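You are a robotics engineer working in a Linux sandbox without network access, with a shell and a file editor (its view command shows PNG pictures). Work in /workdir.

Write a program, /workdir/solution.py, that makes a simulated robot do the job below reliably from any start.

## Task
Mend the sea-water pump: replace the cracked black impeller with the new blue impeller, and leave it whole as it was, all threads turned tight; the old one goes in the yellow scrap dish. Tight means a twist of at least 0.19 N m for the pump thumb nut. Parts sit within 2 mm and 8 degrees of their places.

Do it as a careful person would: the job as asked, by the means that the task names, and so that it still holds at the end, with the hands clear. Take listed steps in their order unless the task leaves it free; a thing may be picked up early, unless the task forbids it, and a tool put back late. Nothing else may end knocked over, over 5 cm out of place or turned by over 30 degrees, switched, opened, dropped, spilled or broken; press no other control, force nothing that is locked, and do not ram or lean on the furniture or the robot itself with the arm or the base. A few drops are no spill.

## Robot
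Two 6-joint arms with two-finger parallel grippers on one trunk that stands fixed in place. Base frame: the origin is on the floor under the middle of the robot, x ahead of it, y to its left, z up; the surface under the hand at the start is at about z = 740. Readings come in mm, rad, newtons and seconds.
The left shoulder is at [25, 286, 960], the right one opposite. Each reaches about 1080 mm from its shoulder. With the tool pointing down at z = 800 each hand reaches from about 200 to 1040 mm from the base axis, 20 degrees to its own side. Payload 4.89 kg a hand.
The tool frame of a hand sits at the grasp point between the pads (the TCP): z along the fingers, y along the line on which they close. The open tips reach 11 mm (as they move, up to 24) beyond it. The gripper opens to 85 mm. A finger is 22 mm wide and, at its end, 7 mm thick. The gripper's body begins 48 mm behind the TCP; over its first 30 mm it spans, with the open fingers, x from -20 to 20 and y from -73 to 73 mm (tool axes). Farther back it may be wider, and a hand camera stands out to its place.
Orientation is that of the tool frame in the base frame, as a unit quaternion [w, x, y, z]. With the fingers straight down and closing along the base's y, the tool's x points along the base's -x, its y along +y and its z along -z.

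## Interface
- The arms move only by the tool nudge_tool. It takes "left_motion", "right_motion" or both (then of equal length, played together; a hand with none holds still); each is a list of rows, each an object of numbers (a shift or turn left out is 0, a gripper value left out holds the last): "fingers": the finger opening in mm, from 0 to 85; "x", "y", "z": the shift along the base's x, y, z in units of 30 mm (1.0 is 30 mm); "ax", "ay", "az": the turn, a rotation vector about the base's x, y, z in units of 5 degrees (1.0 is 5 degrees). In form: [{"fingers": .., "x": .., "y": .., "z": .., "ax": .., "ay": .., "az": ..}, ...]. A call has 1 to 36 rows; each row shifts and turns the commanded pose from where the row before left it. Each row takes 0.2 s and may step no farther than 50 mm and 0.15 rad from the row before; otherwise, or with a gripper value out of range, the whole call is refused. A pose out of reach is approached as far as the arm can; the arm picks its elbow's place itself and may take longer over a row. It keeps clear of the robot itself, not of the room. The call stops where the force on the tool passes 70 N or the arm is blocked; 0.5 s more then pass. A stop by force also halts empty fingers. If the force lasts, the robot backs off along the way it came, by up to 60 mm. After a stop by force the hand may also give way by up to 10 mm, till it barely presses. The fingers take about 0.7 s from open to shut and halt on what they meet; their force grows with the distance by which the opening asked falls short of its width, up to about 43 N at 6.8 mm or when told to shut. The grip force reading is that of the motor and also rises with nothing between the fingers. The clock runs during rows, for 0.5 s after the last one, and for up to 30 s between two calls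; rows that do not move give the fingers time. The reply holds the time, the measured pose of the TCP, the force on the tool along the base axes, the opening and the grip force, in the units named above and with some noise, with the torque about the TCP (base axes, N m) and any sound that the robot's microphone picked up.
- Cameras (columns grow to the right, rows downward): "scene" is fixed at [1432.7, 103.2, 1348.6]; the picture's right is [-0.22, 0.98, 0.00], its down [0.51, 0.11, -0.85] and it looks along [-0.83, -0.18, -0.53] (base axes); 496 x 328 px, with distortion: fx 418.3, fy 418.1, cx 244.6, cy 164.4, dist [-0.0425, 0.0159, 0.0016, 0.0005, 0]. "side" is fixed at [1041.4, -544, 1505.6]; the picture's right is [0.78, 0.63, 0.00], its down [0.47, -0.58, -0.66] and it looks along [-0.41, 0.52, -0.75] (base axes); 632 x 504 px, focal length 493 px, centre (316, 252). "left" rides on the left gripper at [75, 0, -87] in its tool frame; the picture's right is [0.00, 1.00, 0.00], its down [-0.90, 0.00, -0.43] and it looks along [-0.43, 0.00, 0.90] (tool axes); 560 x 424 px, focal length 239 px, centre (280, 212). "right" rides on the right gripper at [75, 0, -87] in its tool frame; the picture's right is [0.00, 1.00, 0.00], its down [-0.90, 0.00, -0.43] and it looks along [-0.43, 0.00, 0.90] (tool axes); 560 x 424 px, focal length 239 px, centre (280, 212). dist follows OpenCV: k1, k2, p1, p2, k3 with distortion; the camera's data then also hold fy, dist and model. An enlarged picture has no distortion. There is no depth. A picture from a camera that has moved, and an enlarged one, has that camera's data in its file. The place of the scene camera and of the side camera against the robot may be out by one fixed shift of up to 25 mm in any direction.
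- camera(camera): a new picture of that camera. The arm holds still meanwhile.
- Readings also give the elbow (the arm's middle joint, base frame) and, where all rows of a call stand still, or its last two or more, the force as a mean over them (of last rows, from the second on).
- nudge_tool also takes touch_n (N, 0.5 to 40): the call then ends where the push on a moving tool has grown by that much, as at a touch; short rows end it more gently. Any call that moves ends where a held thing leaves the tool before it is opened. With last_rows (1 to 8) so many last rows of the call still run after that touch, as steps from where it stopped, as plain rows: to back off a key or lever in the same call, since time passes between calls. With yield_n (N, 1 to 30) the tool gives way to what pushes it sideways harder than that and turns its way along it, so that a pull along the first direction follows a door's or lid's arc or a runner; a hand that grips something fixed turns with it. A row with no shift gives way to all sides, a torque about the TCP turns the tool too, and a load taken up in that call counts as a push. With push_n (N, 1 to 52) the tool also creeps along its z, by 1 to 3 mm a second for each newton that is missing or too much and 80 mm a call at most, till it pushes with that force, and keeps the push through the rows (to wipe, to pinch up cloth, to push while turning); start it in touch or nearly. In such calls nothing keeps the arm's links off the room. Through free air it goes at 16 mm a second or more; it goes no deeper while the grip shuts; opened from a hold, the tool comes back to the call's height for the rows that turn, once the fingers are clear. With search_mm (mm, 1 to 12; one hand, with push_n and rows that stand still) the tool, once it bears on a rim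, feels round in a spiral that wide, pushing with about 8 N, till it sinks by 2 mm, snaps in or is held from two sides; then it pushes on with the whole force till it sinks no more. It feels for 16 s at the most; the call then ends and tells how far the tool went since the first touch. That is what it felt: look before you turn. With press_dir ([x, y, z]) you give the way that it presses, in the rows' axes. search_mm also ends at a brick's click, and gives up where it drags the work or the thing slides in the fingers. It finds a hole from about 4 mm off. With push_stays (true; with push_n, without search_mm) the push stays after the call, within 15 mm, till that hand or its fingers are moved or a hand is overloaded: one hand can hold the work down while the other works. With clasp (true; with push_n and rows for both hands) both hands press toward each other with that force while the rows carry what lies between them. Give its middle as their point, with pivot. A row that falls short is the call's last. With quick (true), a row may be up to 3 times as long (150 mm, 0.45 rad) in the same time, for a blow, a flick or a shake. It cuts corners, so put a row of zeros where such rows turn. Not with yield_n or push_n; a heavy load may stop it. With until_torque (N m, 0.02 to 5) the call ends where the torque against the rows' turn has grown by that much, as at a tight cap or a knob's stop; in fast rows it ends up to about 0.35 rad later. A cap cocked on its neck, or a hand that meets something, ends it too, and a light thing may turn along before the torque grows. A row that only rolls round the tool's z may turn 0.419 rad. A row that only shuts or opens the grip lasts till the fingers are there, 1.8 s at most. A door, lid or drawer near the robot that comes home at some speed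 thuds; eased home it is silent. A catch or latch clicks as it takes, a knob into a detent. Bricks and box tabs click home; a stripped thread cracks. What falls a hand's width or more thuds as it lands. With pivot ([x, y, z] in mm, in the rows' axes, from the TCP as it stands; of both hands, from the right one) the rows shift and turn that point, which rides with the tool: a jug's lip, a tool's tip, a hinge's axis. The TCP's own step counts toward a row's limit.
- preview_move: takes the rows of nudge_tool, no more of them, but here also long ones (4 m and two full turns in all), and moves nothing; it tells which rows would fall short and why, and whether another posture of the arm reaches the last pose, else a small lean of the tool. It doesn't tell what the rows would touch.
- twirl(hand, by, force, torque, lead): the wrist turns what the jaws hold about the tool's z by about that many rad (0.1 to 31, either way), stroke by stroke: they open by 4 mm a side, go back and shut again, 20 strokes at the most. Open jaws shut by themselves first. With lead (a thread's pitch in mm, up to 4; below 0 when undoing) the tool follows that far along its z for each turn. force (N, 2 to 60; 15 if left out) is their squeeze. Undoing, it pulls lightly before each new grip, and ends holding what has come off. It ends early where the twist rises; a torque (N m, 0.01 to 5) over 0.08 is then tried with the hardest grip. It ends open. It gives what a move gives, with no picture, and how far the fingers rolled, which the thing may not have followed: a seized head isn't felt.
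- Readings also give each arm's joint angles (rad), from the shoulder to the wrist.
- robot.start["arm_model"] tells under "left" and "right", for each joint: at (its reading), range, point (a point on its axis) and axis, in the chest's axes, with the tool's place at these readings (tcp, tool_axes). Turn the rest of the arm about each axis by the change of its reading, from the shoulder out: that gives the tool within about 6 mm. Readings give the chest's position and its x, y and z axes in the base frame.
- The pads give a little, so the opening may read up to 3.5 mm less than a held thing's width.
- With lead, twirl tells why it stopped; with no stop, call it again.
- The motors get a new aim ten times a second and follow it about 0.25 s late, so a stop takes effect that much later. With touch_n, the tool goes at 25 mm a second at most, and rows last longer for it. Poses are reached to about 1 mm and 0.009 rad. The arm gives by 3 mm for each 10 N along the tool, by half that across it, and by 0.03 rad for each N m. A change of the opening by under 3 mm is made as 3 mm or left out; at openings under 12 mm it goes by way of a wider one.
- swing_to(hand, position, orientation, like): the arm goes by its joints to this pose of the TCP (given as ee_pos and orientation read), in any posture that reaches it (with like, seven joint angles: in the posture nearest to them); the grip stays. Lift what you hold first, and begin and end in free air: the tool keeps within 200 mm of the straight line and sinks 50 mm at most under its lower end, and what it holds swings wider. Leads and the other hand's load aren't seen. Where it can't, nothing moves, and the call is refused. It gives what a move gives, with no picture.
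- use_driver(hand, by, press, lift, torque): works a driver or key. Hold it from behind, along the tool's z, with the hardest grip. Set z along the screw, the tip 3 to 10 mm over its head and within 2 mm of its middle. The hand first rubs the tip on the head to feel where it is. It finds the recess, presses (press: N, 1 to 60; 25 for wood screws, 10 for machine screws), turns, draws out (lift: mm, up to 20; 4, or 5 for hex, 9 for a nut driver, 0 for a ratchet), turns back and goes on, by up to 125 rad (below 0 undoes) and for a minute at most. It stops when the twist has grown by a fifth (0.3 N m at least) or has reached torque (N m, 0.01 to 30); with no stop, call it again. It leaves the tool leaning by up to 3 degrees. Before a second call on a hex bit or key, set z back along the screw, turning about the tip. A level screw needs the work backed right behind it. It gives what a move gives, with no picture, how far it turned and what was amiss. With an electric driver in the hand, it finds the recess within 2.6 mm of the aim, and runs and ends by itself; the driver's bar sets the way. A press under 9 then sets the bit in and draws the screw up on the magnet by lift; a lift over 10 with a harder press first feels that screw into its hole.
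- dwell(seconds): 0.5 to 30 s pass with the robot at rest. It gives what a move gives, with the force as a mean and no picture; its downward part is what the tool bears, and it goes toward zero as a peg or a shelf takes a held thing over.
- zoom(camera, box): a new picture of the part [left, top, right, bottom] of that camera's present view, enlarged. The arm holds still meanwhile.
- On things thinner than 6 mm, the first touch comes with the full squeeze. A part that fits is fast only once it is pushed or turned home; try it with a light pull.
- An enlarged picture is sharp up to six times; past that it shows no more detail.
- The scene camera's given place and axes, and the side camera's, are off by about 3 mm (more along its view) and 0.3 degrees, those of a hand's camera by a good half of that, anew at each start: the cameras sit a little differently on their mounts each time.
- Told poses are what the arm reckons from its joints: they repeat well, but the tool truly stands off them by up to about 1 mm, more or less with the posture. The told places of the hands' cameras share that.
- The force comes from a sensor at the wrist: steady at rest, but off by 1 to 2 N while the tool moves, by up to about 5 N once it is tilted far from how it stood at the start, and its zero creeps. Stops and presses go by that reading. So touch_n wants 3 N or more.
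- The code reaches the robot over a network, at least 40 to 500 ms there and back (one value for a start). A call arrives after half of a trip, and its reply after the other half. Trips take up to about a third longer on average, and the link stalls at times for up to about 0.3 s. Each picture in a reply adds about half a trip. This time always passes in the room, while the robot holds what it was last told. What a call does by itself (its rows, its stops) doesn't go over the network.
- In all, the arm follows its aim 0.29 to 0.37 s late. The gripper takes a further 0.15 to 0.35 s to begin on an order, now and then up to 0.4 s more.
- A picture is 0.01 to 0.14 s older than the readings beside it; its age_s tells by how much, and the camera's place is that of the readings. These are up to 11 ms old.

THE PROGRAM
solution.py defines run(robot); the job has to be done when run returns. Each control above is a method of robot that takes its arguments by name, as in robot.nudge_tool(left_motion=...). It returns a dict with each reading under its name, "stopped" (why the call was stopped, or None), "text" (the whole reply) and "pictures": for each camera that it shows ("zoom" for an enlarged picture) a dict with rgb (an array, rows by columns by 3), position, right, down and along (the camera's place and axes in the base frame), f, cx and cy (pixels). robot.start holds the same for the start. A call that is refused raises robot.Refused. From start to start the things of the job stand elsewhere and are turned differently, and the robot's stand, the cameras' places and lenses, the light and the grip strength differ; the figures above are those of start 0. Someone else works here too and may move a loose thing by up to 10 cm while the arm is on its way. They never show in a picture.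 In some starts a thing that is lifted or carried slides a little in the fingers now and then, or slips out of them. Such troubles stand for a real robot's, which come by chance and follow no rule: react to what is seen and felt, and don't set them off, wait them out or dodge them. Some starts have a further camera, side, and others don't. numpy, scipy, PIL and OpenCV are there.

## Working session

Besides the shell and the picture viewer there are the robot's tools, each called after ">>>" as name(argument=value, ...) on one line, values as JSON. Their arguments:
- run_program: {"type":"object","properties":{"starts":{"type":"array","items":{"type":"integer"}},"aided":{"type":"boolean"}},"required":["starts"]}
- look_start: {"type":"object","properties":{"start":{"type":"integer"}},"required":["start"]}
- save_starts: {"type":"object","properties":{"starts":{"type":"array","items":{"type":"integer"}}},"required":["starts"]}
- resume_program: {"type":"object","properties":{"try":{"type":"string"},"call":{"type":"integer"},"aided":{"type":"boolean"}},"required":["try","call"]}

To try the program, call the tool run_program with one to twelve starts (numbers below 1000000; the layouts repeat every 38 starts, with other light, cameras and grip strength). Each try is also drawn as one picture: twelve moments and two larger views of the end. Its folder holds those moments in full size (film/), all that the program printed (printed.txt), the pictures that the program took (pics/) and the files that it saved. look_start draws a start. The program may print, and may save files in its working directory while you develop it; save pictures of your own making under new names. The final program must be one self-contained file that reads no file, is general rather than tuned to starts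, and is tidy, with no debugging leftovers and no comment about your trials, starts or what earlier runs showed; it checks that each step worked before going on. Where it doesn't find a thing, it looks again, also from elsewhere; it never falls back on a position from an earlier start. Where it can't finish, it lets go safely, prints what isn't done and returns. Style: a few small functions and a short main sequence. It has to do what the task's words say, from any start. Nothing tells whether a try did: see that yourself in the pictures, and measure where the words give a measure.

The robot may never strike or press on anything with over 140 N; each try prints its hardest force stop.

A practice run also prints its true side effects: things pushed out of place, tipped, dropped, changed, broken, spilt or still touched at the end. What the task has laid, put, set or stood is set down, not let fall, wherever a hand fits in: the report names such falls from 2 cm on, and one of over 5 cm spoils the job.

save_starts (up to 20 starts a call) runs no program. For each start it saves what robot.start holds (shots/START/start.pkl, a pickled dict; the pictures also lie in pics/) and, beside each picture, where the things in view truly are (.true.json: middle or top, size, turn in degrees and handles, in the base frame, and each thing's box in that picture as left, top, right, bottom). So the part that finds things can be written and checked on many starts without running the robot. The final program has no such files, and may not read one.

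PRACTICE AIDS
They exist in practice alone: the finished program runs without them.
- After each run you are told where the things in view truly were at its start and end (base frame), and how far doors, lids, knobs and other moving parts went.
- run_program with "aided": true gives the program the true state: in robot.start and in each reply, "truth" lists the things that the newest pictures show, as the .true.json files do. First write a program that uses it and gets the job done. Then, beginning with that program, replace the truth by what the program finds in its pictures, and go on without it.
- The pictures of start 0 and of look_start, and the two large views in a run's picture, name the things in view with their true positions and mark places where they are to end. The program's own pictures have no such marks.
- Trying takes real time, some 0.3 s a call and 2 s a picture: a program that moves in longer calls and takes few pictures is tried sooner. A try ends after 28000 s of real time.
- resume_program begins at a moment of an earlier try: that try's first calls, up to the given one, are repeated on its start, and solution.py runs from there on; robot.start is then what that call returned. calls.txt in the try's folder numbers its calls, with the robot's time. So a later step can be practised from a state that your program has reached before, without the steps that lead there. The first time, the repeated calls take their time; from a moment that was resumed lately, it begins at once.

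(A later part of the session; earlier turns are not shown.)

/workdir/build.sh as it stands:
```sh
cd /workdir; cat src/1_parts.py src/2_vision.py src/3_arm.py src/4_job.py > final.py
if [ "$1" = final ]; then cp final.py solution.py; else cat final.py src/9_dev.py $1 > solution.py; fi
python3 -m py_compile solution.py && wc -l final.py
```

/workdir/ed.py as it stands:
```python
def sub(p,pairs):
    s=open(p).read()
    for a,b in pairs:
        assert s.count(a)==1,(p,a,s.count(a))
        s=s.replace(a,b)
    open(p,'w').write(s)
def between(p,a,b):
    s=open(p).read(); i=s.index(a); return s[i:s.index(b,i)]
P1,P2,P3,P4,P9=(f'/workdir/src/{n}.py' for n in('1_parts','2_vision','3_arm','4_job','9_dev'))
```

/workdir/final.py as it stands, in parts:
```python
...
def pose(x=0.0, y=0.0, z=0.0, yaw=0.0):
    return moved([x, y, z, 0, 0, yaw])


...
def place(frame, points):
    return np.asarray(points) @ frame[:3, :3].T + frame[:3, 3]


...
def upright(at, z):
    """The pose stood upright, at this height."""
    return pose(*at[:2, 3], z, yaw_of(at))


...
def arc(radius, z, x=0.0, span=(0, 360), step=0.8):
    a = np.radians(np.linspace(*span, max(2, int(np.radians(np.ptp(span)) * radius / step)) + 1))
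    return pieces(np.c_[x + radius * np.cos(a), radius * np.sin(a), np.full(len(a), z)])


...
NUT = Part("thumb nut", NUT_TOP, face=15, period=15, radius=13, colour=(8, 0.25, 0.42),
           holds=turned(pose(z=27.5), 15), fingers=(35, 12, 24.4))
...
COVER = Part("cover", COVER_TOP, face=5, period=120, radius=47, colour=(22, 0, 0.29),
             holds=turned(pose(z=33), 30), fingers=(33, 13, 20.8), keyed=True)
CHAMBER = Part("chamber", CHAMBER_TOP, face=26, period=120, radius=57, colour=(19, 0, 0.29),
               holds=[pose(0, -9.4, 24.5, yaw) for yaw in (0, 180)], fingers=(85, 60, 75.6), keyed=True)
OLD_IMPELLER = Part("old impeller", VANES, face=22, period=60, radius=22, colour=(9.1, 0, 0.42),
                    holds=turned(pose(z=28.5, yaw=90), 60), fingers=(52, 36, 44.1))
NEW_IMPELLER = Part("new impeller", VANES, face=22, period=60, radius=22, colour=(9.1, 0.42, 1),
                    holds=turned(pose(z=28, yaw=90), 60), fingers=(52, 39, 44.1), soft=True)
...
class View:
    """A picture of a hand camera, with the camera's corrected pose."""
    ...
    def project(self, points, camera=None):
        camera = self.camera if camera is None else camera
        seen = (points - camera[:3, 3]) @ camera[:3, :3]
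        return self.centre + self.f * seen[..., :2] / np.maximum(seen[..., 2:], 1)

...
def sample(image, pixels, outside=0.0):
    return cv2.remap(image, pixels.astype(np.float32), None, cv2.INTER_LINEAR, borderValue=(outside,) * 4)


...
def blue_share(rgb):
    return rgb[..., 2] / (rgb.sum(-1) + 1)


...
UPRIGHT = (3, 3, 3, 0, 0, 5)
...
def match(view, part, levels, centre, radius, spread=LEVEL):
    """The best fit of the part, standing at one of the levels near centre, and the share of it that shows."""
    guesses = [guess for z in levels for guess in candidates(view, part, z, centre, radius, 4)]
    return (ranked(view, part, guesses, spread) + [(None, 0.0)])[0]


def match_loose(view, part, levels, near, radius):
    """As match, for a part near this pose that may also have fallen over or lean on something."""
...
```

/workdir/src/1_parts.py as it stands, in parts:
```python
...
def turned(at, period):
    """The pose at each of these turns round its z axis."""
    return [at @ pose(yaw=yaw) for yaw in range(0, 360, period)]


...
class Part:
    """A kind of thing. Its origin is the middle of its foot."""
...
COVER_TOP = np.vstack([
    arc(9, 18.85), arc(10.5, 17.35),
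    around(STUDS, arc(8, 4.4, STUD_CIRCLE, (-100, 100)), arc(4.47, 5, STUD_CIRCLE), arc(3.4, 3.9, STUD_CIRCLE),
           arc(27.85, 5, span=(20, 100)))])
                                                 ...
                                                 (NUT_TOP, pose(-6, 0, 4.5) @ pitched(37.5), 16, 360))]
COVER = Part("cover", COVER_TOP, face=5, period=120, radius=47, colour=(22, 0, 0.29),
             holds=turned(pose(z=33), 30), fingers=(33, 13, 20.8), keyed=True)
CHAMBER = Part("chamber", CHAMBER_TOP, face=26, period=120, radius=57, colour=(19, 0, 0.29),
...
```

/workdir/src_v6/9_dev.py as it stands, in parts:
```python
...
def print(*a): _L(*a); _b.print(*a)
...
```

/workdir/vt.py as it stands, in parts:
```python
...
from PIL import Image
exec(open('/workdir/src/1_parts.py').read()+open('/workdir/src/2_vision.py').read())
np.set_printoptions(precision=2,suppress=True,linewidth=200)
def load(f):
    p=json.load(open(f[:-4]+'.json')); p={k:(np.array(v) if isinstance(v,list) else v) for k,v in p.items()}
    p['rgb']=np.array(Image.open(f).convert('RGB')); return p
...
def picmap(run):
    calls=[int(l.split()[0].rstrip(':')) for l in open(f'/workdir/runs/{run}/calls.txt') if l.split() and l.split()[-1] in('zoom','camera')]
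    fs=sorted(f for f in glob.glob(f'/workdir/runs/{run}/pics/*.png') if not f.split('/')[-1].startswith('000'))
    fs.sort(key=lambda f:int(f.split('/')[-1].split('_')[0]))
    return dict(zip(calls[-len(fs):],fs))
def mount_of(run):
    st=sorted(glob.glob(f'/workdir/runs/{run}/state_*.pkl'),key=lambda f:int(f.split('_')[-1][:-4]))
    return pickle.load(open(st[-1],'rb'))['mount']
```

View /workdir/v/m201.png

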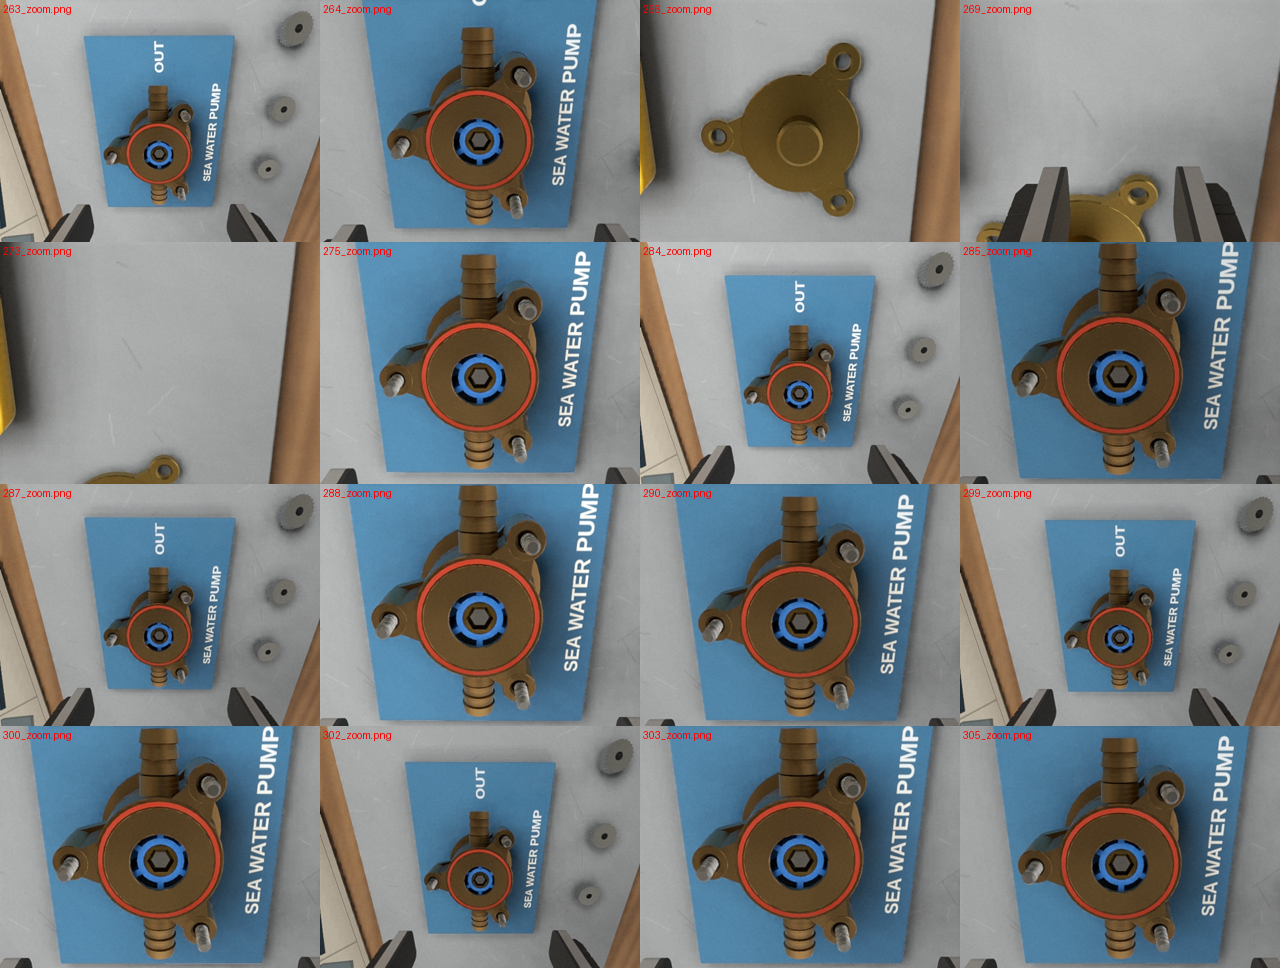

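```bash
cd /workdir && cat src/9_dev.py; cat lg.sh; ls runs | tail -40; ls runs/042_start140 | head -40; head -60 runs/042_start140/log.txt | cut -c1-200
```

```text
# ================= development logging (not part of the final program)
import time as _t, functools as _f, traceback as _tb, builtins as _b, pickle as _pk
np.set_printoptions(precision=2,suppress=True,linewidth=200)
_log=open('log.txt','w'); _S=dict(d=0,n=0,t=0,truth={})
def _L(*a): _log.write(f"{_S['n']:4d} {_S['t']:6.1f} "+' '*_S['d']+' '.join(map(str,a))+'\n'); _log.flush()
def _d(x):
    if isinstance(x,np.ndarray) and x.shape==(4,4): return f"<{x[0,3]:.1f} {x[1,3]:.1f} {x[2,3]:.1f} y{yaw_of(x):.1f}"+(f" t{tilt_of(x):.1f}>" if tilt_of(x)>.05 else ">")
    if isinstance(x,Item): return x.part.name+(str(_S['job'].nuts.index(x)) if x.part is NUT else '')
    if isinstance(x,Part): return x.name
    if isinstance(x,(float,np.floating)): return f"{x:.2f}"
    if isinstance(x,(tuple,list)): return '('+' '.join(map(_d,x))+')'
    if isinstance(x,(View,Job,Arm)): return ''
    if callable(x): return x.__name__
    return str(x)
def _wrapm(cls,name):
    fn=getattr(cls,name)
    @_f.wraps(fn)
    def g(self,*a,**k):
        _S['job']=self; (name in _QUIET[:-3]) or _L('>',name,*map(_d,a)); _S['d']+=1
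        try: r=fn(self,*a,**k)
        finally: _S['d']-=1
        ex=''
        if name in('find_pump','calibrate','put_pump_back','pull_within_reach'): ex='pump '+_d(self.pump)
        if name=='calibrate': ex+=f" mount {gap(np.eye(4),self.arm.mount)}"
        if name in('check_hold','pick_up') and self.load: ex='held '+_d(self.load.held)
        if name not in _QUIET or ex: _L('<',name,_d(r),ex)
        if name in('attempt','pick_up'):
            try: _pk.dump(_state(self),open(f"state_{_S['n']}.pkl",'wb'))
            except Exception as e: _L('nostate',e)
        return r
    setattr(cls,name,g)
_QUIET=('find_pump','free_hand','release','lift_clear','attempt','go_round_nut','lay_aside')
def _items(j): return j.nuts+[j.cover,j.chamber,j.old,j.new]
def _state(j):
    return dict(side=j.arm.side,mount=j.arm.mount,aim=j.arm.aim,pump=j.pump,home=j.home,dish=j.dish,load=_items(j).index(j.load) if j.load else None,
        items=[(i.on_pump,i.at,i.spot,i.held) for i in _items(j)])
def _restore(j,path):
    s=_pk.load(open(path,'rb')); j.arms.sort(key=lambda a:a.side!=s['side']); j.arm=j.arms[0]
    j.arm.mount,j.arm.aim,j.pump,j.home,j.dish=s['mount'],s['aim'],s['pump'],s['home'],s['dish']
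    for i,v in zip(_items(j),s['items']): i.on_pump,i.at,i.spot,i.held=v
    j.load=None if s['load'] is None else _items(j)[s['load']]
for _n,_v in list(vars(Job).items()):
    if callable(_v) and not isinstance(_v,staticmethod) and not _n.startswith('_') and _n not in ('travel','over_nut','sightings','see','see_nuts','seated','free_mat','levels','obstacles'): _wrapm(Job,_n)
_match=match
def match(view,part,levels,centre,radius,*a,**k):
    t=_t.process_time(); r=_match(view,part,levels,centre,radius,*a,**k); _L('match',part.name,'r',round(radius),_d(r),f'{_t.process_time()-t:.1f}s'); return r
_ml=match_loose
def match_loose(view,part,*a):
    global match
    t=_t.process_time(); m,match=match,_match
    try: r=_ml(view,part,*a)
    finally: match=m
    _L('loose',part.name,_d(a[0]),a[1][:2,3],_d(r),f'{_t.process_time()-t:.1f}s'); return r
_fit=fit
def fit(view,part,guess,spread):
    r=_fit(view,part,guess,spread)
    return r
class _Robot:
    def __init__(s,r): s._r=r; s.start=r.start; s.Refused=r.Refused; s.tr(r.start)
    def tr(s,r):
        for t in r.get('truth',[]) or []:
            if 'centre' not in t or 'yaw' not in t or 'tilt' not in t: continue
            old=_S['truth'].setdefault(t['name'],[]); key=(*map(int,t['centre']),int(t['yaw']),int(t['tilt']))
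            if not any(np.abs(np.subtract(key[:3],o[:3])).max()<1.5 and abs(wrap(key[3]-o[3]))<3 and abs(key[4]-o[4])<2 for o in old[-(6 if 'nut' in t['name'] else 1):]):
                old.append(key); _L('   TRUE',t['name'],key)
    def __getattr__(s,name):
        fn=getattr(s._r,name)
        def g(**k):
            r=fn(**k); _S['n']+=1; _S['t']=r.get('time_s',_S['t'])
            if name not in('camera','zoom'):
                h='left' if 'left_motion' in k or k.get('hand')=='left' else 'right'; rows=k.get(h+'_motion',[])
                fs=[x['fingers'] for x in rows if 'fingers' in x]; opt={a:b for a,b in k.items() if 'motion' not in a}
                q=r[h+'_orientation']; R=Rotation.from_quat(np.roll(q,-1)).as_matrix()@FLIP[:3,:3]
                extra=[l[:70] for l in r['text'].split('\n') if l and not l.startswith(('left_','right_','chest','time_s','left joints','right joints','truth','stopped'))]
                _L('.',h[0],len(rows),fs or '',opt or '',np.array(r[h+'_ee_pos']).round(1).tolist(),f"y{np.degrees(np.arctan2(R[1,0],R[0,0])):.1f} F{r[h+'_ft_force']} T{r[h+'_ft_torque'][2]} w{r[h+'_width']} g{r[h+'_grasp_force']}",'STOP '+r['stopped'].split('): ')[-1][:40] if r['stopped'] else 'e'+str((np.array(r[h+'_ee_pos'])-_S['aim'][:3,3]).round(1).tolist()).replace(' ','')+f" s{_S['step']:.0f}" if name=='nudge_tool' else '',extra or '')
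            s.tr(r); return r
        return g
_run=run
def print(*a): _L(*a); _b.print(*a)
def run(robot):
    try: _run(_Robot(robot))
    except Exception: _L(_tb.format_exc()); _b.print(_tb.format_exc()[-400:])
def _job(robot,run,call):
    """a Job as it was after that call of that run"""
    now=robot.start; n=int(run.split('start')[1].split('_')[0])
    robot.start=_pk.load(open(f'/workdir/shots/{n}/start.pkl','rb'))
    j=Job(robot); robot.start=now
    for a in j.arms: a.reply.update(now); a.aim=a.hand
    _restore(j,f'/workdir/runs/{run}/state_{call}.pkl'); _S['job']=j; _S['n']=call
    return j
_play=Arm.play
def _play2(self,rows,**o):
    aim=self.aim
    for row in rows: aim=shifted(aim,self.UNITS*[row.get(k,0) for k in self.KEYS])
    _S['aim']=aim; _S['step']=max(np.linalg.norm([30*r.get(k,0) for k in 'xyz']) for r in rows)
    return _play(self,rows,**o)
Arm.play=_play2
# usage: lg.sh RUN FROM TO [grep -v pattern]
awk -v a=$2 -v b=$3 '$1>=a && $1<=b' runs/$1/log.txt | grep -vE "${4:-@@@}" | sed 's/  */ /g' | cut -c1-170
037_start20
038_start17
038_start22
038_start24
038_start25
038_start30
038_start31
038_start32
038_start33
038_start34
038_start35
038_start36
038_start37
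039_start32
040_start32
041_start24
042_start140
042_start141
042_start142
042_start143
042_start145
042_start146
042_start147
042_start148
042_start149
042_start150
042_start151
043_start20
044_start200
044_start201
044_start202
044_start203
044_start204
044_start205
044_start206
044_start207
044_start208
044_start209
044_start210
044_start211
calls.txt
film
film.png
log.txt
pics
printed.txt
solution.py
state_104.pkl
state_112.pkl
state_12.pkl
state_123.pkl
state_131.pkl
state_14.pkl
state_142.pkl
state_150.pkl
state_163.pkl
state_174.pkl
state_184.pkl
state_198.pkl
state_206.pkl
state_220.pkl
state_228.pkl
state_241.pkl
state_249.pkl
state_283.pkl
state_291.pkl
state_325.pkl
state_333.pkl
state_367.pkl
state_38.pkl
state_383.pkl
state_4.pkl
state_403.pkl
state_421.pkl
state_424.pkl
state_425.pkl
state_46.pkl
state_72.pkl
state_80.pkl
   0    0.0 > attempt choose_arm
   0    0.0  > choose_arm
   1    1.1   . l 1   [619.6, 209.2, 1099.2] y0.0 F[0.3, -0.5, 0.1] T0.0 w85.3 g0.0 e[-0.2,0.1,-0.8] s34 
   2    3.5   . l 8   [419.1, 482.4, 1099.5] y0.0 F[0.6, -1.1, 0.6] T0.01 w85.3 g0.1 e[-0.9,-0.6,-0.5] s42 
   3    6.7   . r 7 [85]  [620.9, -10.6, 1029.7] y0.0 F[0.0, 0.0, 0.3] T0.0 w85.3 g0.0 e[0.9,-0.6,-0.3] s40 
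   4    6.7  < choose_arm None 
   4    6.7 > attempt calibrate
   4    6.7  > calibrate
   4    6.7    > find pump <795.4 -45.3 749.0 y0.2>
   5   10.9     . r 6 [85]  [816.0, -45.2, 890.5] y0.0 F[-0.2, -0.3, -0.5] T-0.01 w85.3 g0.0 e[0.6,0.1,0.5] s40 
   6   10.9     match pump r 20 (<794.7 -45.3 749.0 y-180.0> 0.84) 0.3s
   6   10.9    < find <794.7 -45.3 749.0 y0.0> 
   6   10.9   < find_pump None pump <794.7 -45.3 749.0 y0.0>
   7   14.4   . r 6 [85]  [795.1, -45.1, 890.5] y100.1 F[-0.3, 0.6, 0.0] T-0.02 w85.3 g0.1 e[0.4,0.2,0.5] s21 
   8   14.4   match thumb nut r 12 (<762.0 -25.7 826.2 y12.9> 0.80) 0.1s
   8   14.4   match thumb nut r 12 (<795.7 -84.1 825.8 y13.0> 0.90) 0.1s
   8   14.4   match thumb nut r 12 (<829.6 -25.5 825.8 y-2.0> 0.79) 0.1s
   9   17.9   . r 10 [85]  [794.9, -45.2, 889.7] y-100.0 F[-0.5, 0.3, 0.1] T0.0 w85.3 g0.1 e[0.2,0.1,-0.3] s0 
  10   17.9   match thumb nut r 12 (<761.3 -24.9 825.8 y12.9> 0.72) 0.1s
  10   17.9   match thumb nut r 12 (<795.2 -83.4 826.0 y13.1> 0.79) 0.1s
  10   17.9   match thumb nut r 12 (<828.9 -24.8 825.7 y13.0> 0.74) 0.1s
  11   20.5   . r 6 [85]  [795.8, -45.9, 890.0] y0.0 F[0.2, 0.4, 0.3] T-0.02 w85.3 g0.0 e[1.1,-0.6,0.0] s0 
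  12   20.5   match thumb nut r 12 (<761.0 -25.6 826.4 y13.0> 0.80) 0.1s
  12   20.5   match thumb nut r 12 (<795.0 -84.0 826.0 y12.8> 0.86) 0.1s
  12   20.5   match thumb nut r 12 (<828.4 -25.5 826.4 y13.0> 0.84) 0.1s
  12   20.5  < calibrate None pump <794.7 -45.3 749.0 y0.0> mount [ 0.27  0.59  0.29  0.08  0.   -0.01]
  12   20.5 > attempt pull_within_reach
  12   20.5  > pull_within_reach
  12   20.5   > excess
  12   20.5     > find pump <794.7 -45.3 749.0 y0.0>
  13   22.3      . r 1 [85]  [814.7, -45.4, 890.3] y-0.1 F[-0.2, 0.6, 0.2] T-0.01 w85.3 g0.2 e[-0.0,-0.1,0.3] s20 
  14   22.3      match pump r 20 (<795.1 -45.0 749.0 y0.1> 0.84) 0.4s
  14   22.3     < find <795.1 -45.0 749.0 y0.1> 
  14   22.3    < find_pump None pump <795.1 -45.0 749.0 y0.1>
  14   22.3   < excess -35.70 
  14   22.3  < pull_within_reach None pump <795.1 -45.0 749.0 y0.1>
  14   22.3 > attempt take_off thumb nut0
  14   22.3  > take_off thumb nut0
  14   22.3   > free_spot thumb nut0
  15   25.1    . r 6 [85]  [626.2, -14.6, 1029.3] y-0.1 F[0.2, 0.1, 0.4] T0.0 w85.3 g0.0 e[1.1,0.4,-0.7] s40 
  16   25.1   < free_spot <765.1 84.0 749.0 y0.1> 
  16   25.1   > pick_up thumb nut0
  16   25.1    > lift_off_seat thumb nut0
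  16   25.1      > find pump <795.1 -45.0 749.0 y0.1>
  17   27.6       . r 6 [85]  [816.0, -45.0, 889.6] y-0.1 F[0.1, 0.3, 0.5] T0.0 w85.3 g0.0 e[0.9,0.0,-0.4] s40 
  18   27.6       match pump r 20 (<795.3 -44.8 749.0 y-179.9> 0.83) 0.4s
  18   27.6      < find <795.3 -44.8 749.0 y0.1> 
  18   27.6     < find_pump None pump <795.3 -44.8 749.0 y0.1>
  19   27.6     match thumb nut r 6 (<761.5 -25.4 825.9 y12.9> 0.88) 0.3s
  19   27.6    < lift_off_seat -0.15 
  19   27.6    > unscrew thumb nut0 -0.15
  19   27.6     > go_round_nut <761.5 -25.4 859.0 y-140.2>
  20   31.4      . r 8 [31]  [762.1, -25.6, 889.8] y-140.0 F[0.1, 0.0, -0.7] T0.0 w31.7 g0.0 e[0.6,-0.2,-0.2] s29 
  21   32.5      . r 1 [31]  [762.1, -25.5, 879.2] y-140.0 F[-0.1, 0.4, 0.3] T0.0 w31.7 g0.1 e[0.6,-0.1,0.2] s11 
  22   34.3      . r 5  {'touch_n': 6} [762.0, -25.3, 858.6] y-140.0 F[-0.3, 0.3, 0.0] T-0.01 w31.7 g0.0 e[0.5,0.1,-0.4] s4 
  23   38.9     . r 16 [12]  [761.7, -25.2, 859.8] y179.8 F[0.2, -1.0, -3.6] T-0.03 w24.5 g35.1 e[0.2,0.2,-1.6] s2 
  24   43.4     . r 16 [31]  [761.7, -25.3, 859.1] y-140.3 F[-0.3, -0.1, 0.2] T0.0 w31.3 g0.0 e[0.2,0.1,0.1] s2 
  25   47.8     . r 16 [12]  [761.8, -25.4, 860.0] y180.0 F[0.7, -0.5, -3.1] T-0.03 w24.8 g35.1 e[0.3,-0.0,-1.4] s2 
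  26   52.3     . r 16 [31]  [761.7, -25.3, 859.2] y-140.1 F[0.4, 0.0, 0.0] T-0.01 w31.7 g0.1 e[0.2,0.1,0.2] s2 
  27   56.7     . r 16 [12]  [761.8, -25.5, 860.1] y179.9 F[1.6, -1.9, -3.3] T-0.03 w24.8 g36.3 e[0.3,-0.1,-1.3] s2 
```

```bash
cd /workdir && nproc && cat > k1.py <<'E'
"""collect scenes from dev runs"""
from vt import *
import os
def scenes(run):
    pm=picmap(run); out={}; att=None; pump=None
    for l in open(f'runs/{run}/log.txt'):
        w=l.split()
        if len(w)<3 or not w[0].isdigit(): continue
        n=int(w[0])
        m=re.search(r'> attempt (.*)',l)
        if m: att=m.group(1).strip()
        m=re.search(r'pump <([-\d.]+) ([-\d.]+) 749.0 y([-\d.]+)>\s*$',l)
        if m and '< find_pump' in l:
            pump=pose(float(m.group(1)),float(m.group(2)),749,float(m.group(3)))
            if n in pm:
                if att=='scrap old impeller' and 'ped_old_wide' not in out: out['ped_old_wide']=(pm[n],pump,pump)
                if att=='put_on new impeller': out['ped_new_wide']=(pm[n],pump,pump); out.setdefault('ped_empty_wide',(pm[n],pump,pump))
        m=re.search(r'(match|loose) (thumb nut|cover|chamber|old impeller|new impeller) (r \d+)?.*\(<([-\d.]+) ([-\d.]+) ([-\d.]+) y([-\d.]+).*> ([\d.]+)\)',l)
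        if m and n in pm:
            at=pose(*map(float,m.group(4,5,6,7))); kind,name,r=m.group(1,2,3); v=(pm[n],pump,at)
            if kind=='match' and r=='r 6':
                if att=='take_off cover' and name=='cover': out.setdefault('cover_on',v)
                if att=='take_off chamber' and name=='chamber': out.setdefault('chamber_old',v)
                if att=='put_on chamber' and name=='chamber': out['chamber_new']=v
                if att=='scrap old impeller': out.setdefault('ped_old',v)
                if att=='put_on new impeller': out['ped_new']=v
            if kind=='loose' and float(m.group(8))>.5 and at[2,3]<750:
                out[name.split()[-1 if 'nut' in name else 0]+'_mat']=v
    return out,mount_of(run)
if __name__=='__main__':
    runs=sorted(os.path.basename(r) for r in glob.glob('runs/042_*')+glob.glob('runs/038_*'))
    S={r:scenes(r) for r in runs}
    pickle.dump(S,open('scenes.pkl','wb'))
    for r in runs: print(r,len(S[r][0]),sorted(S[r][0]) if r==runs[0] else '')
E
python3 k1.py
cat > k2.py <<'E'
from vt import *
from multiprocessing import Pool
cv2.setNumThreads(1)
S=pickle.load(open('scenes.pkl','rb'))
SEATZ={'cover':72,'chamber':46,'old impeller':46,'new impeller':46,'thumb nut':77}
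PAIRS=[(COVER,'chamber_old'),(COVER,'chamber_new'),(COVER,'cover_on'),(COVER,'cover_mat'),(COVER,'chamber_mat'),
 (CHAMBER,'ped_old_wide'),(CHAMBER,'ped_new_wide'),(CHAMBER,'cover_mat'),(CHAMBER,'chamber_mat'),(CHAMBER,'chamber_new'),
 (OLD_IMPELLER,'ped_empty_wide'),(OLD_IMPELLER,'cover_on'),(OLD_IMPELLER,'cover_mat'),(OLD_IMPELLER,'chamber_mat'),(OLD_IMPELLER,'nut_mat'),(OLD_IMPELLER,'ped_old'),
 (NEW_IMPELLER,'ped_empty_wide'),(NEW_IMPELLER,'new_mat'),(NUT,'cover_on'),(NUT,'chamber_old'),(NUT,'cover_mat'),(NUT,'nut_mat')]
def job(a):
    i,r=a; part,sc=PAIRS[i]
    if sc not in S[r][0]: return None
    f,pump,at=S[r][0][sc]; view=View(load(f),S[r][1])
    if sc.endswith('_mat'):
        p,s=match_loose(view,part,[749.],upright(at,749),20); s2=0
    else:
        seat=pump@pose(z=SEATZ[part.name])
        if part is NUT: seat=pump@pose(yaw=30)@pose(39,0,77)
        p,s=match_loose(view,part,[seat[2,3],837.],seat,20)
        s2=match(view,part,[seat[2,3],seat[2,3]+6],seat[:2,3],6,UPRIGHT)[1]
    return s,s2
if __name__=='__main__':
    sel=[i for i,(p,_) in enumerate(PAIRS) if len(sys.argv)<2 or any(a in p.name for a in sys.argv[1:])]
    with Pool() as P:
        for i in sel:
            R=np.array([x for x in P.map(job,[(i,r) for r in list(S)[::2]]) if x])
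            print(f'{PAIRS[i][0].name:13s} in {PAIRS[i][1]:15s} n={len(R)} loose {R[:,0].min():.2f} {np.median(R[:,0]):.2f} {R[:,0].max():.2f}   seat {R[:,1].min():.2f} {np.median(R[:,1]):.2f} {R[:,1].max():.2f}',flush=True)
E
time OMP_NUM_THREADS=1 OPENBLAS_NUM_THREADS=1 timeout 560 python3 k2.py cover chamber
```

```text
2
038_start17 12 ['chamber_mat', 'chamber_new', 'chamber_old', 'cover_mat', 'cover_on', 'new_mat', 'nut_mat', 'ped_empty_wide', 'ped_new', 'ped_new_wide', 'ped_old', 'ped_old_wide']
038_start22 12 
038_start24 12 
038_start25 12 
038_start30 12 
038_start31 12 
038_start32 12 
038_start33 12 
038_start34 12 
038_start35 12 
038_start36 12 
038_start37 12 
042_start140 12 
042_start141 12 
042_start142 12 
042_start143 12 
042_start145 12 
042_start146 12 
042_start147 12 
042_start148 12 
042_start149 12 
042_start150 12 
042_start151 12 
cover         in chamber_old     n=12 loose 0.36 0.39 0.43   seat 0.34 0.49 0.54
cover         in chamber_new     n=12 loose 0.32 0.40 0.43   seat 0.30 0.42 0.51
cover         in cover_on        n=12 loose 0.63 0.68 0.71   seat 0.64 0.69 0.72
cover         in cover_mat       n=12 loose 0.71 0.74 0.80   seat 0.00 0.00 0.00
cover         in chamber_mat     n=12 loose 0.29 0.30 0.39   seat 0.00 0.00 0.00
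chamber       in ped_old_wide    n=12 loose 0.14 0.15 0.19   seat 0.14 0.15 0.20
chamber       in ped_new_wide    n=12 loose 0.12 0.14 0.16   seat 0.00 0.00 0.14
chamber       in cover_mat       n=12 loose 0.16 0.20 0.27   seat 0.00 0.00 0.00
chamber       in chamber_mat     n=12 loose 0.76 0.81 0.88   seat 0.00 0.00 0.00
chamber       in chamber_new     n=12 loose 0.64 0.73 0.77   seat 0.63 0.73 0.77
real	4m7.124s
user	7m35.571s
sys	0m1.617s
```

```bash
cd /workdir && cat > k3.py <<'E'
from vt import *
from multiprocessing import Pool
cv2.setNumThreads(1)
S=pickle.load(open('scenes.pkl','rb'))
def job(a):
    sc,r=a
    f,pump,at=S[r][0][sc]; view=View(load(f),S[r][1])
    if sc=='cover_mat': p=at
    else:
        seat=pump@pose(z=72); p,s=match(view,COVER,[seat[2,3],seat[2,3]+6],seat[:2,3],6,UPRIGHT)
        if p is None: return None
    out=[]
    for ring in (3,6,9,11.5,22):
        sh=blue_share(sample(view.rgb,view.project(place(p,arc(ring,5)[:,0]))[None],np.nan))
        out+= [np.mean(sh<=.29),np.mean(sh<=.25),np.median(sh)]
    return out
if __name__=='__main__':
    with Pool() as P:
        for sc in ('cover_on','cover_mat','chamber_old','chamber_new'):
            R=np.array([x for x in P.map(job,[(sc,r) for r in S]) if x])
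            print(sc,len(R)); print(' min',R.min(0)); print(' max',R.max(0),flush=True)
E
time OMP_NUM_THREADS=1 OPENBLAS_NUM_THREADS=1 timeout 560 python3 k3.py
```

```text
cover_on 23
 min [1.   1.   0.16 1.   1.   0.16 1.   1.   0.16 1.   1.   0.15 1.   1.   0.16]
 max [1.   1.   0.21 1.   1.   0.21 1.   1.   0.21 1.   1.   0.21 1.   1.   0.21]
cover_mat 23
 min [1.   1.   0.16 1.   1.   0.16 1.   1.   0.15 1.   1.   0.15 1.   1.   0.16]
 max [1.   1.   0.21 1.   1.   0.21 1.   1.   0.2  1.   1.   0.2  1.   1.   0.2 ]
chamber_old 23
 min [0.22 0.13 0.3  1.   0.87 0.16 0.   0.   0.29 0.31 0.29 0.26 1.   1.   0.19]
 max [0.48 0.43 0.35 1.   1.   0.21 0.36 0.13 0.35 0.69 0.46 0.33 1.   1.   0.24]
chamber_new 23
 min [0.09 0.   0.3  0.36 0.3  0.15 0.   0.   0.5  0.   0.   0.51 1.   1.   0.19]
 max [0.48 0.43 0.35 1.   1.   0.31 0.23 0.21 0.55 0.03 0.03 0.6  1.   1.   0.24]
real	0m47.743s
user	1m11.074s
sys	0m1.687s
```

```bash
cd /workdir && time OMP_NUM_THREADS=1 OPENBLAS_NUM_THREADS=1 timeout 575 python3 k2.py impeller nut
```

```text
old impeller  in ped_empty_wide  n=12 loose 0.15 0.17 0.19   seat 0.13 0.15 0.17
old impeller  in cover_on        n=12 loose 0.13 0.15 0.25   seat 0.09 0.11 0.12
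old impeller  in cover_mat       n=12 loose 0.10 0.13 0.15   seat 0.00 0.00 0.00
old impeller  in chamber_mat     n=12 loose 0.12 0.15 0.18   seat 0.00 0.00 0.00
old impeller  in nut_mat         n=12 loose 0.08 0.09 0.14   seat 0.00 0.00 0.00
old impeller  in ped_old         n=12 loose 0.78 0.82 0.86   seat 0.78 0.83 0.86
new impeller  in ped_empty_wide  n=12 loose 0.20 0.22 0.26   seat 0.00 0.00 0.00
new impeller  in new_mat         n=12 loose 0.97 0.99 1.00   seat 0.00 0.00 0.00
thumb nut     in cover_on        n=12 loose 0.00 0.00 0.20   seat 0.00 0.05 0.15
thumb nut     in chamber_old     n=12 loose 0.00 0.14 0.25   seat 0.10 0.12 0.16
thumb nut     in cover_mat       n=12 loose 0.00 0.00 0.00   seat 0.00 0.00 0.00
thumb nut     in nut_mat         n=12 loose 0.73 0.89 0.95   seat 0.00 0.00 0.00
real	6m49.028s
user	10m37.744s
sys	0m3.259s
```

```bash
cd /workdir && cp -r src src_v7 && python3 - <<'E'
from ed import *
sub('src/1_parts.py',[('''COVER = Part("cover", COVER_TOP, face=5, period=120, radius=47, colour=(22, 0, 0.29),
             holds=turned(pose(z=33), 30), fingers=(33, 13, 20.8), keyed=True)''',
'''COVER = Part("cover", COVER_TOP, face=5, period=120, radius=47, colour=(9, 0, 0.28),    # the chamber is open there
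             holds=turned(pose(z=33), 30), fingers=(33, 13, 20.8), plain=0.75, keyed=True)''')])
E
grep -n -A1 '^COVER =' src/1_parts.py; time OMP_NUM_THREADS=1 OPENBLAS_NUM_THREADS=1 timeout 560 python3 k2.py cover
```

```text
152:COVER = Part("cover", COVER_TOP, face=5, period=120, radius=47, colour=(9, 0, 0.28),    # the chamber is open there
153-             holds=turned(pose(z=33), 30), fingers=(33, 13, 20.8), plain=0.75, keyed=True)
cover         in chamber_old     n=12 loose 0.15 0.18 0.25   seat 0.00 0.16 0.19
cover         in chamber_new     n=12 loose 0.00 0.00 0.16   seat 0.00 0.00 0.00
cover         in cover_on        n=12 loose 0.63 0.68 0.71   seat 0.64 0.69 0.72
cover         in cover_mat       n=12 loose 0.71 0.74 0.80   seat 0.00 0.00 0.00
cover         in chamber_mat     n=12 loose 0.00 0.00 0.00   seat 0.00 0.00 0.00
real	1m59.617s
user	3m35.372s
sys	0m0.900s
```

```bash
cd /workdir && grep -h "Trouble" runs/038_*/printed.txt runs/042_*/printed.txt runs/044_*/printed.txt | sort | uniq -c | sort -rn; cat x7.py; cat x.py
```

```text
     18 Trouble: the cover is not in the fingers.
     12 Trouble: a part slipped out of the fingers.
      4 Trouble: the chamber has slid in the fingers.
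      2 Trouble: the thumb nut is not in the fingers.
      2 Trouble: the new impeller has moved.
      2 Trouble: the cover has slid in the fingers.
      2 Trouble: the cover has moved.
      1 Trouble: the thumb nut has slid in the fingers.
      1 Trouble: the thumb nut has moved.
      1 Trouble: the new impeller has slid in the fingers.
      1 Trouble: the new impeller does not go on.
      1 Trouble: the chamber has moved.
      1 Trouble: the chamber does not go on.
_att=Job.attempt
def _attempt(self, step, *items):
    for _ in range(4):
        try:
            self.free_hand(); step(*items); return True
        except (Trouble, self.arm.robot.Refused) as trouble:
            print(f"Trouble: {trouble}.")
    return False
Job.attempt=_attempt
RUN,CALL='024_start20',185
DROPS=[('new','',None,0,0)]
DROPS+=[('chamber','pump chamber',xy,z,t) for xy,z,t in (((-6,3),885,0),((-2,-2),890,2),((3,1),890,0),((-1,3),880,4),((-100,10),890,0),((-15,5),890,0))]
def _true(j,name,near):
    j.travel(pose(*near[:2,3]+[0,0],960)); j.arm.look()
    T=[t for t in j.arm.reply.get('truth',[]) if t['name']==name]
    return [(*map(int,t['centre']),int(t['yaw']),int(t['tilt'])) for t in T]
def _drop(j,item,name,xy,z,tilt,rng):
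    """drop with the hand at height z, the item over pump+xy"""
    arm=j.arm
    if not j.attempt(j.pick_up,item): return False
    spot=turned_like(j.pump@pose(*xy),arm.heading(j.pump)+yaw_of(item.held),item.part.turn)@pose(yaw=rng.uniform(-1,1)*min(np.hypot(*xy),20))
    hand=upright(item.hand_for(spot),z)
    j.travel(upright(hand,CLEAR),step=30); arm.move(hand@pitched(tilt))
    try: arm.play([{'z':.2,'fingers':min(85,arm.read('width')+8)},{'z':.2},{'z':.1}])
    except Trouble: pass
    arm.move(upright(arm.aim,905))
    arm.dropped=True; j.free_hand(); arm.dropped=False
    print('DROP',name,xy,z,round(tilt),spot[:2,3].round(),_true(j,name,spot))
    return True
def _run(robot):
    j=_job(robot,RUN,CALL); rng=np.random.default_rng(1)
    for who,name,xy,z,tilt in DROPS:
        item=getattr(j,who)
        if xy is None:
            print('put on',who,j.attempt(j.put_on,item)); continue
        try:
            if not _drop(j,item,name,xy,z,tilt,rng): break
        except Trouble as e: print('X',e); j.free_hand(); continue
        n=_S['n']; ok=j.attempt(j.scrap if who=='old' else j.put_on,item); print('RECOVERED' if ok else 'FAILED',n,_S['n'],_true(j,name,j.dish if who=='old' else j.pump))
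        if not ok: break
_att=Job.attempt
def _attempt(self, step, *items):
    for _ in range(4):
        try:
            self.free_hand(); step(*items); return True
        except (Trouble, self.arm.robot.Refused) as trouble:
            print(f"Trouble: {trouble}.")
    return False
Job.attempt=_attempt
```

```bash
cd /workdir && sh build.sh
```

```text
1017 final.py
```

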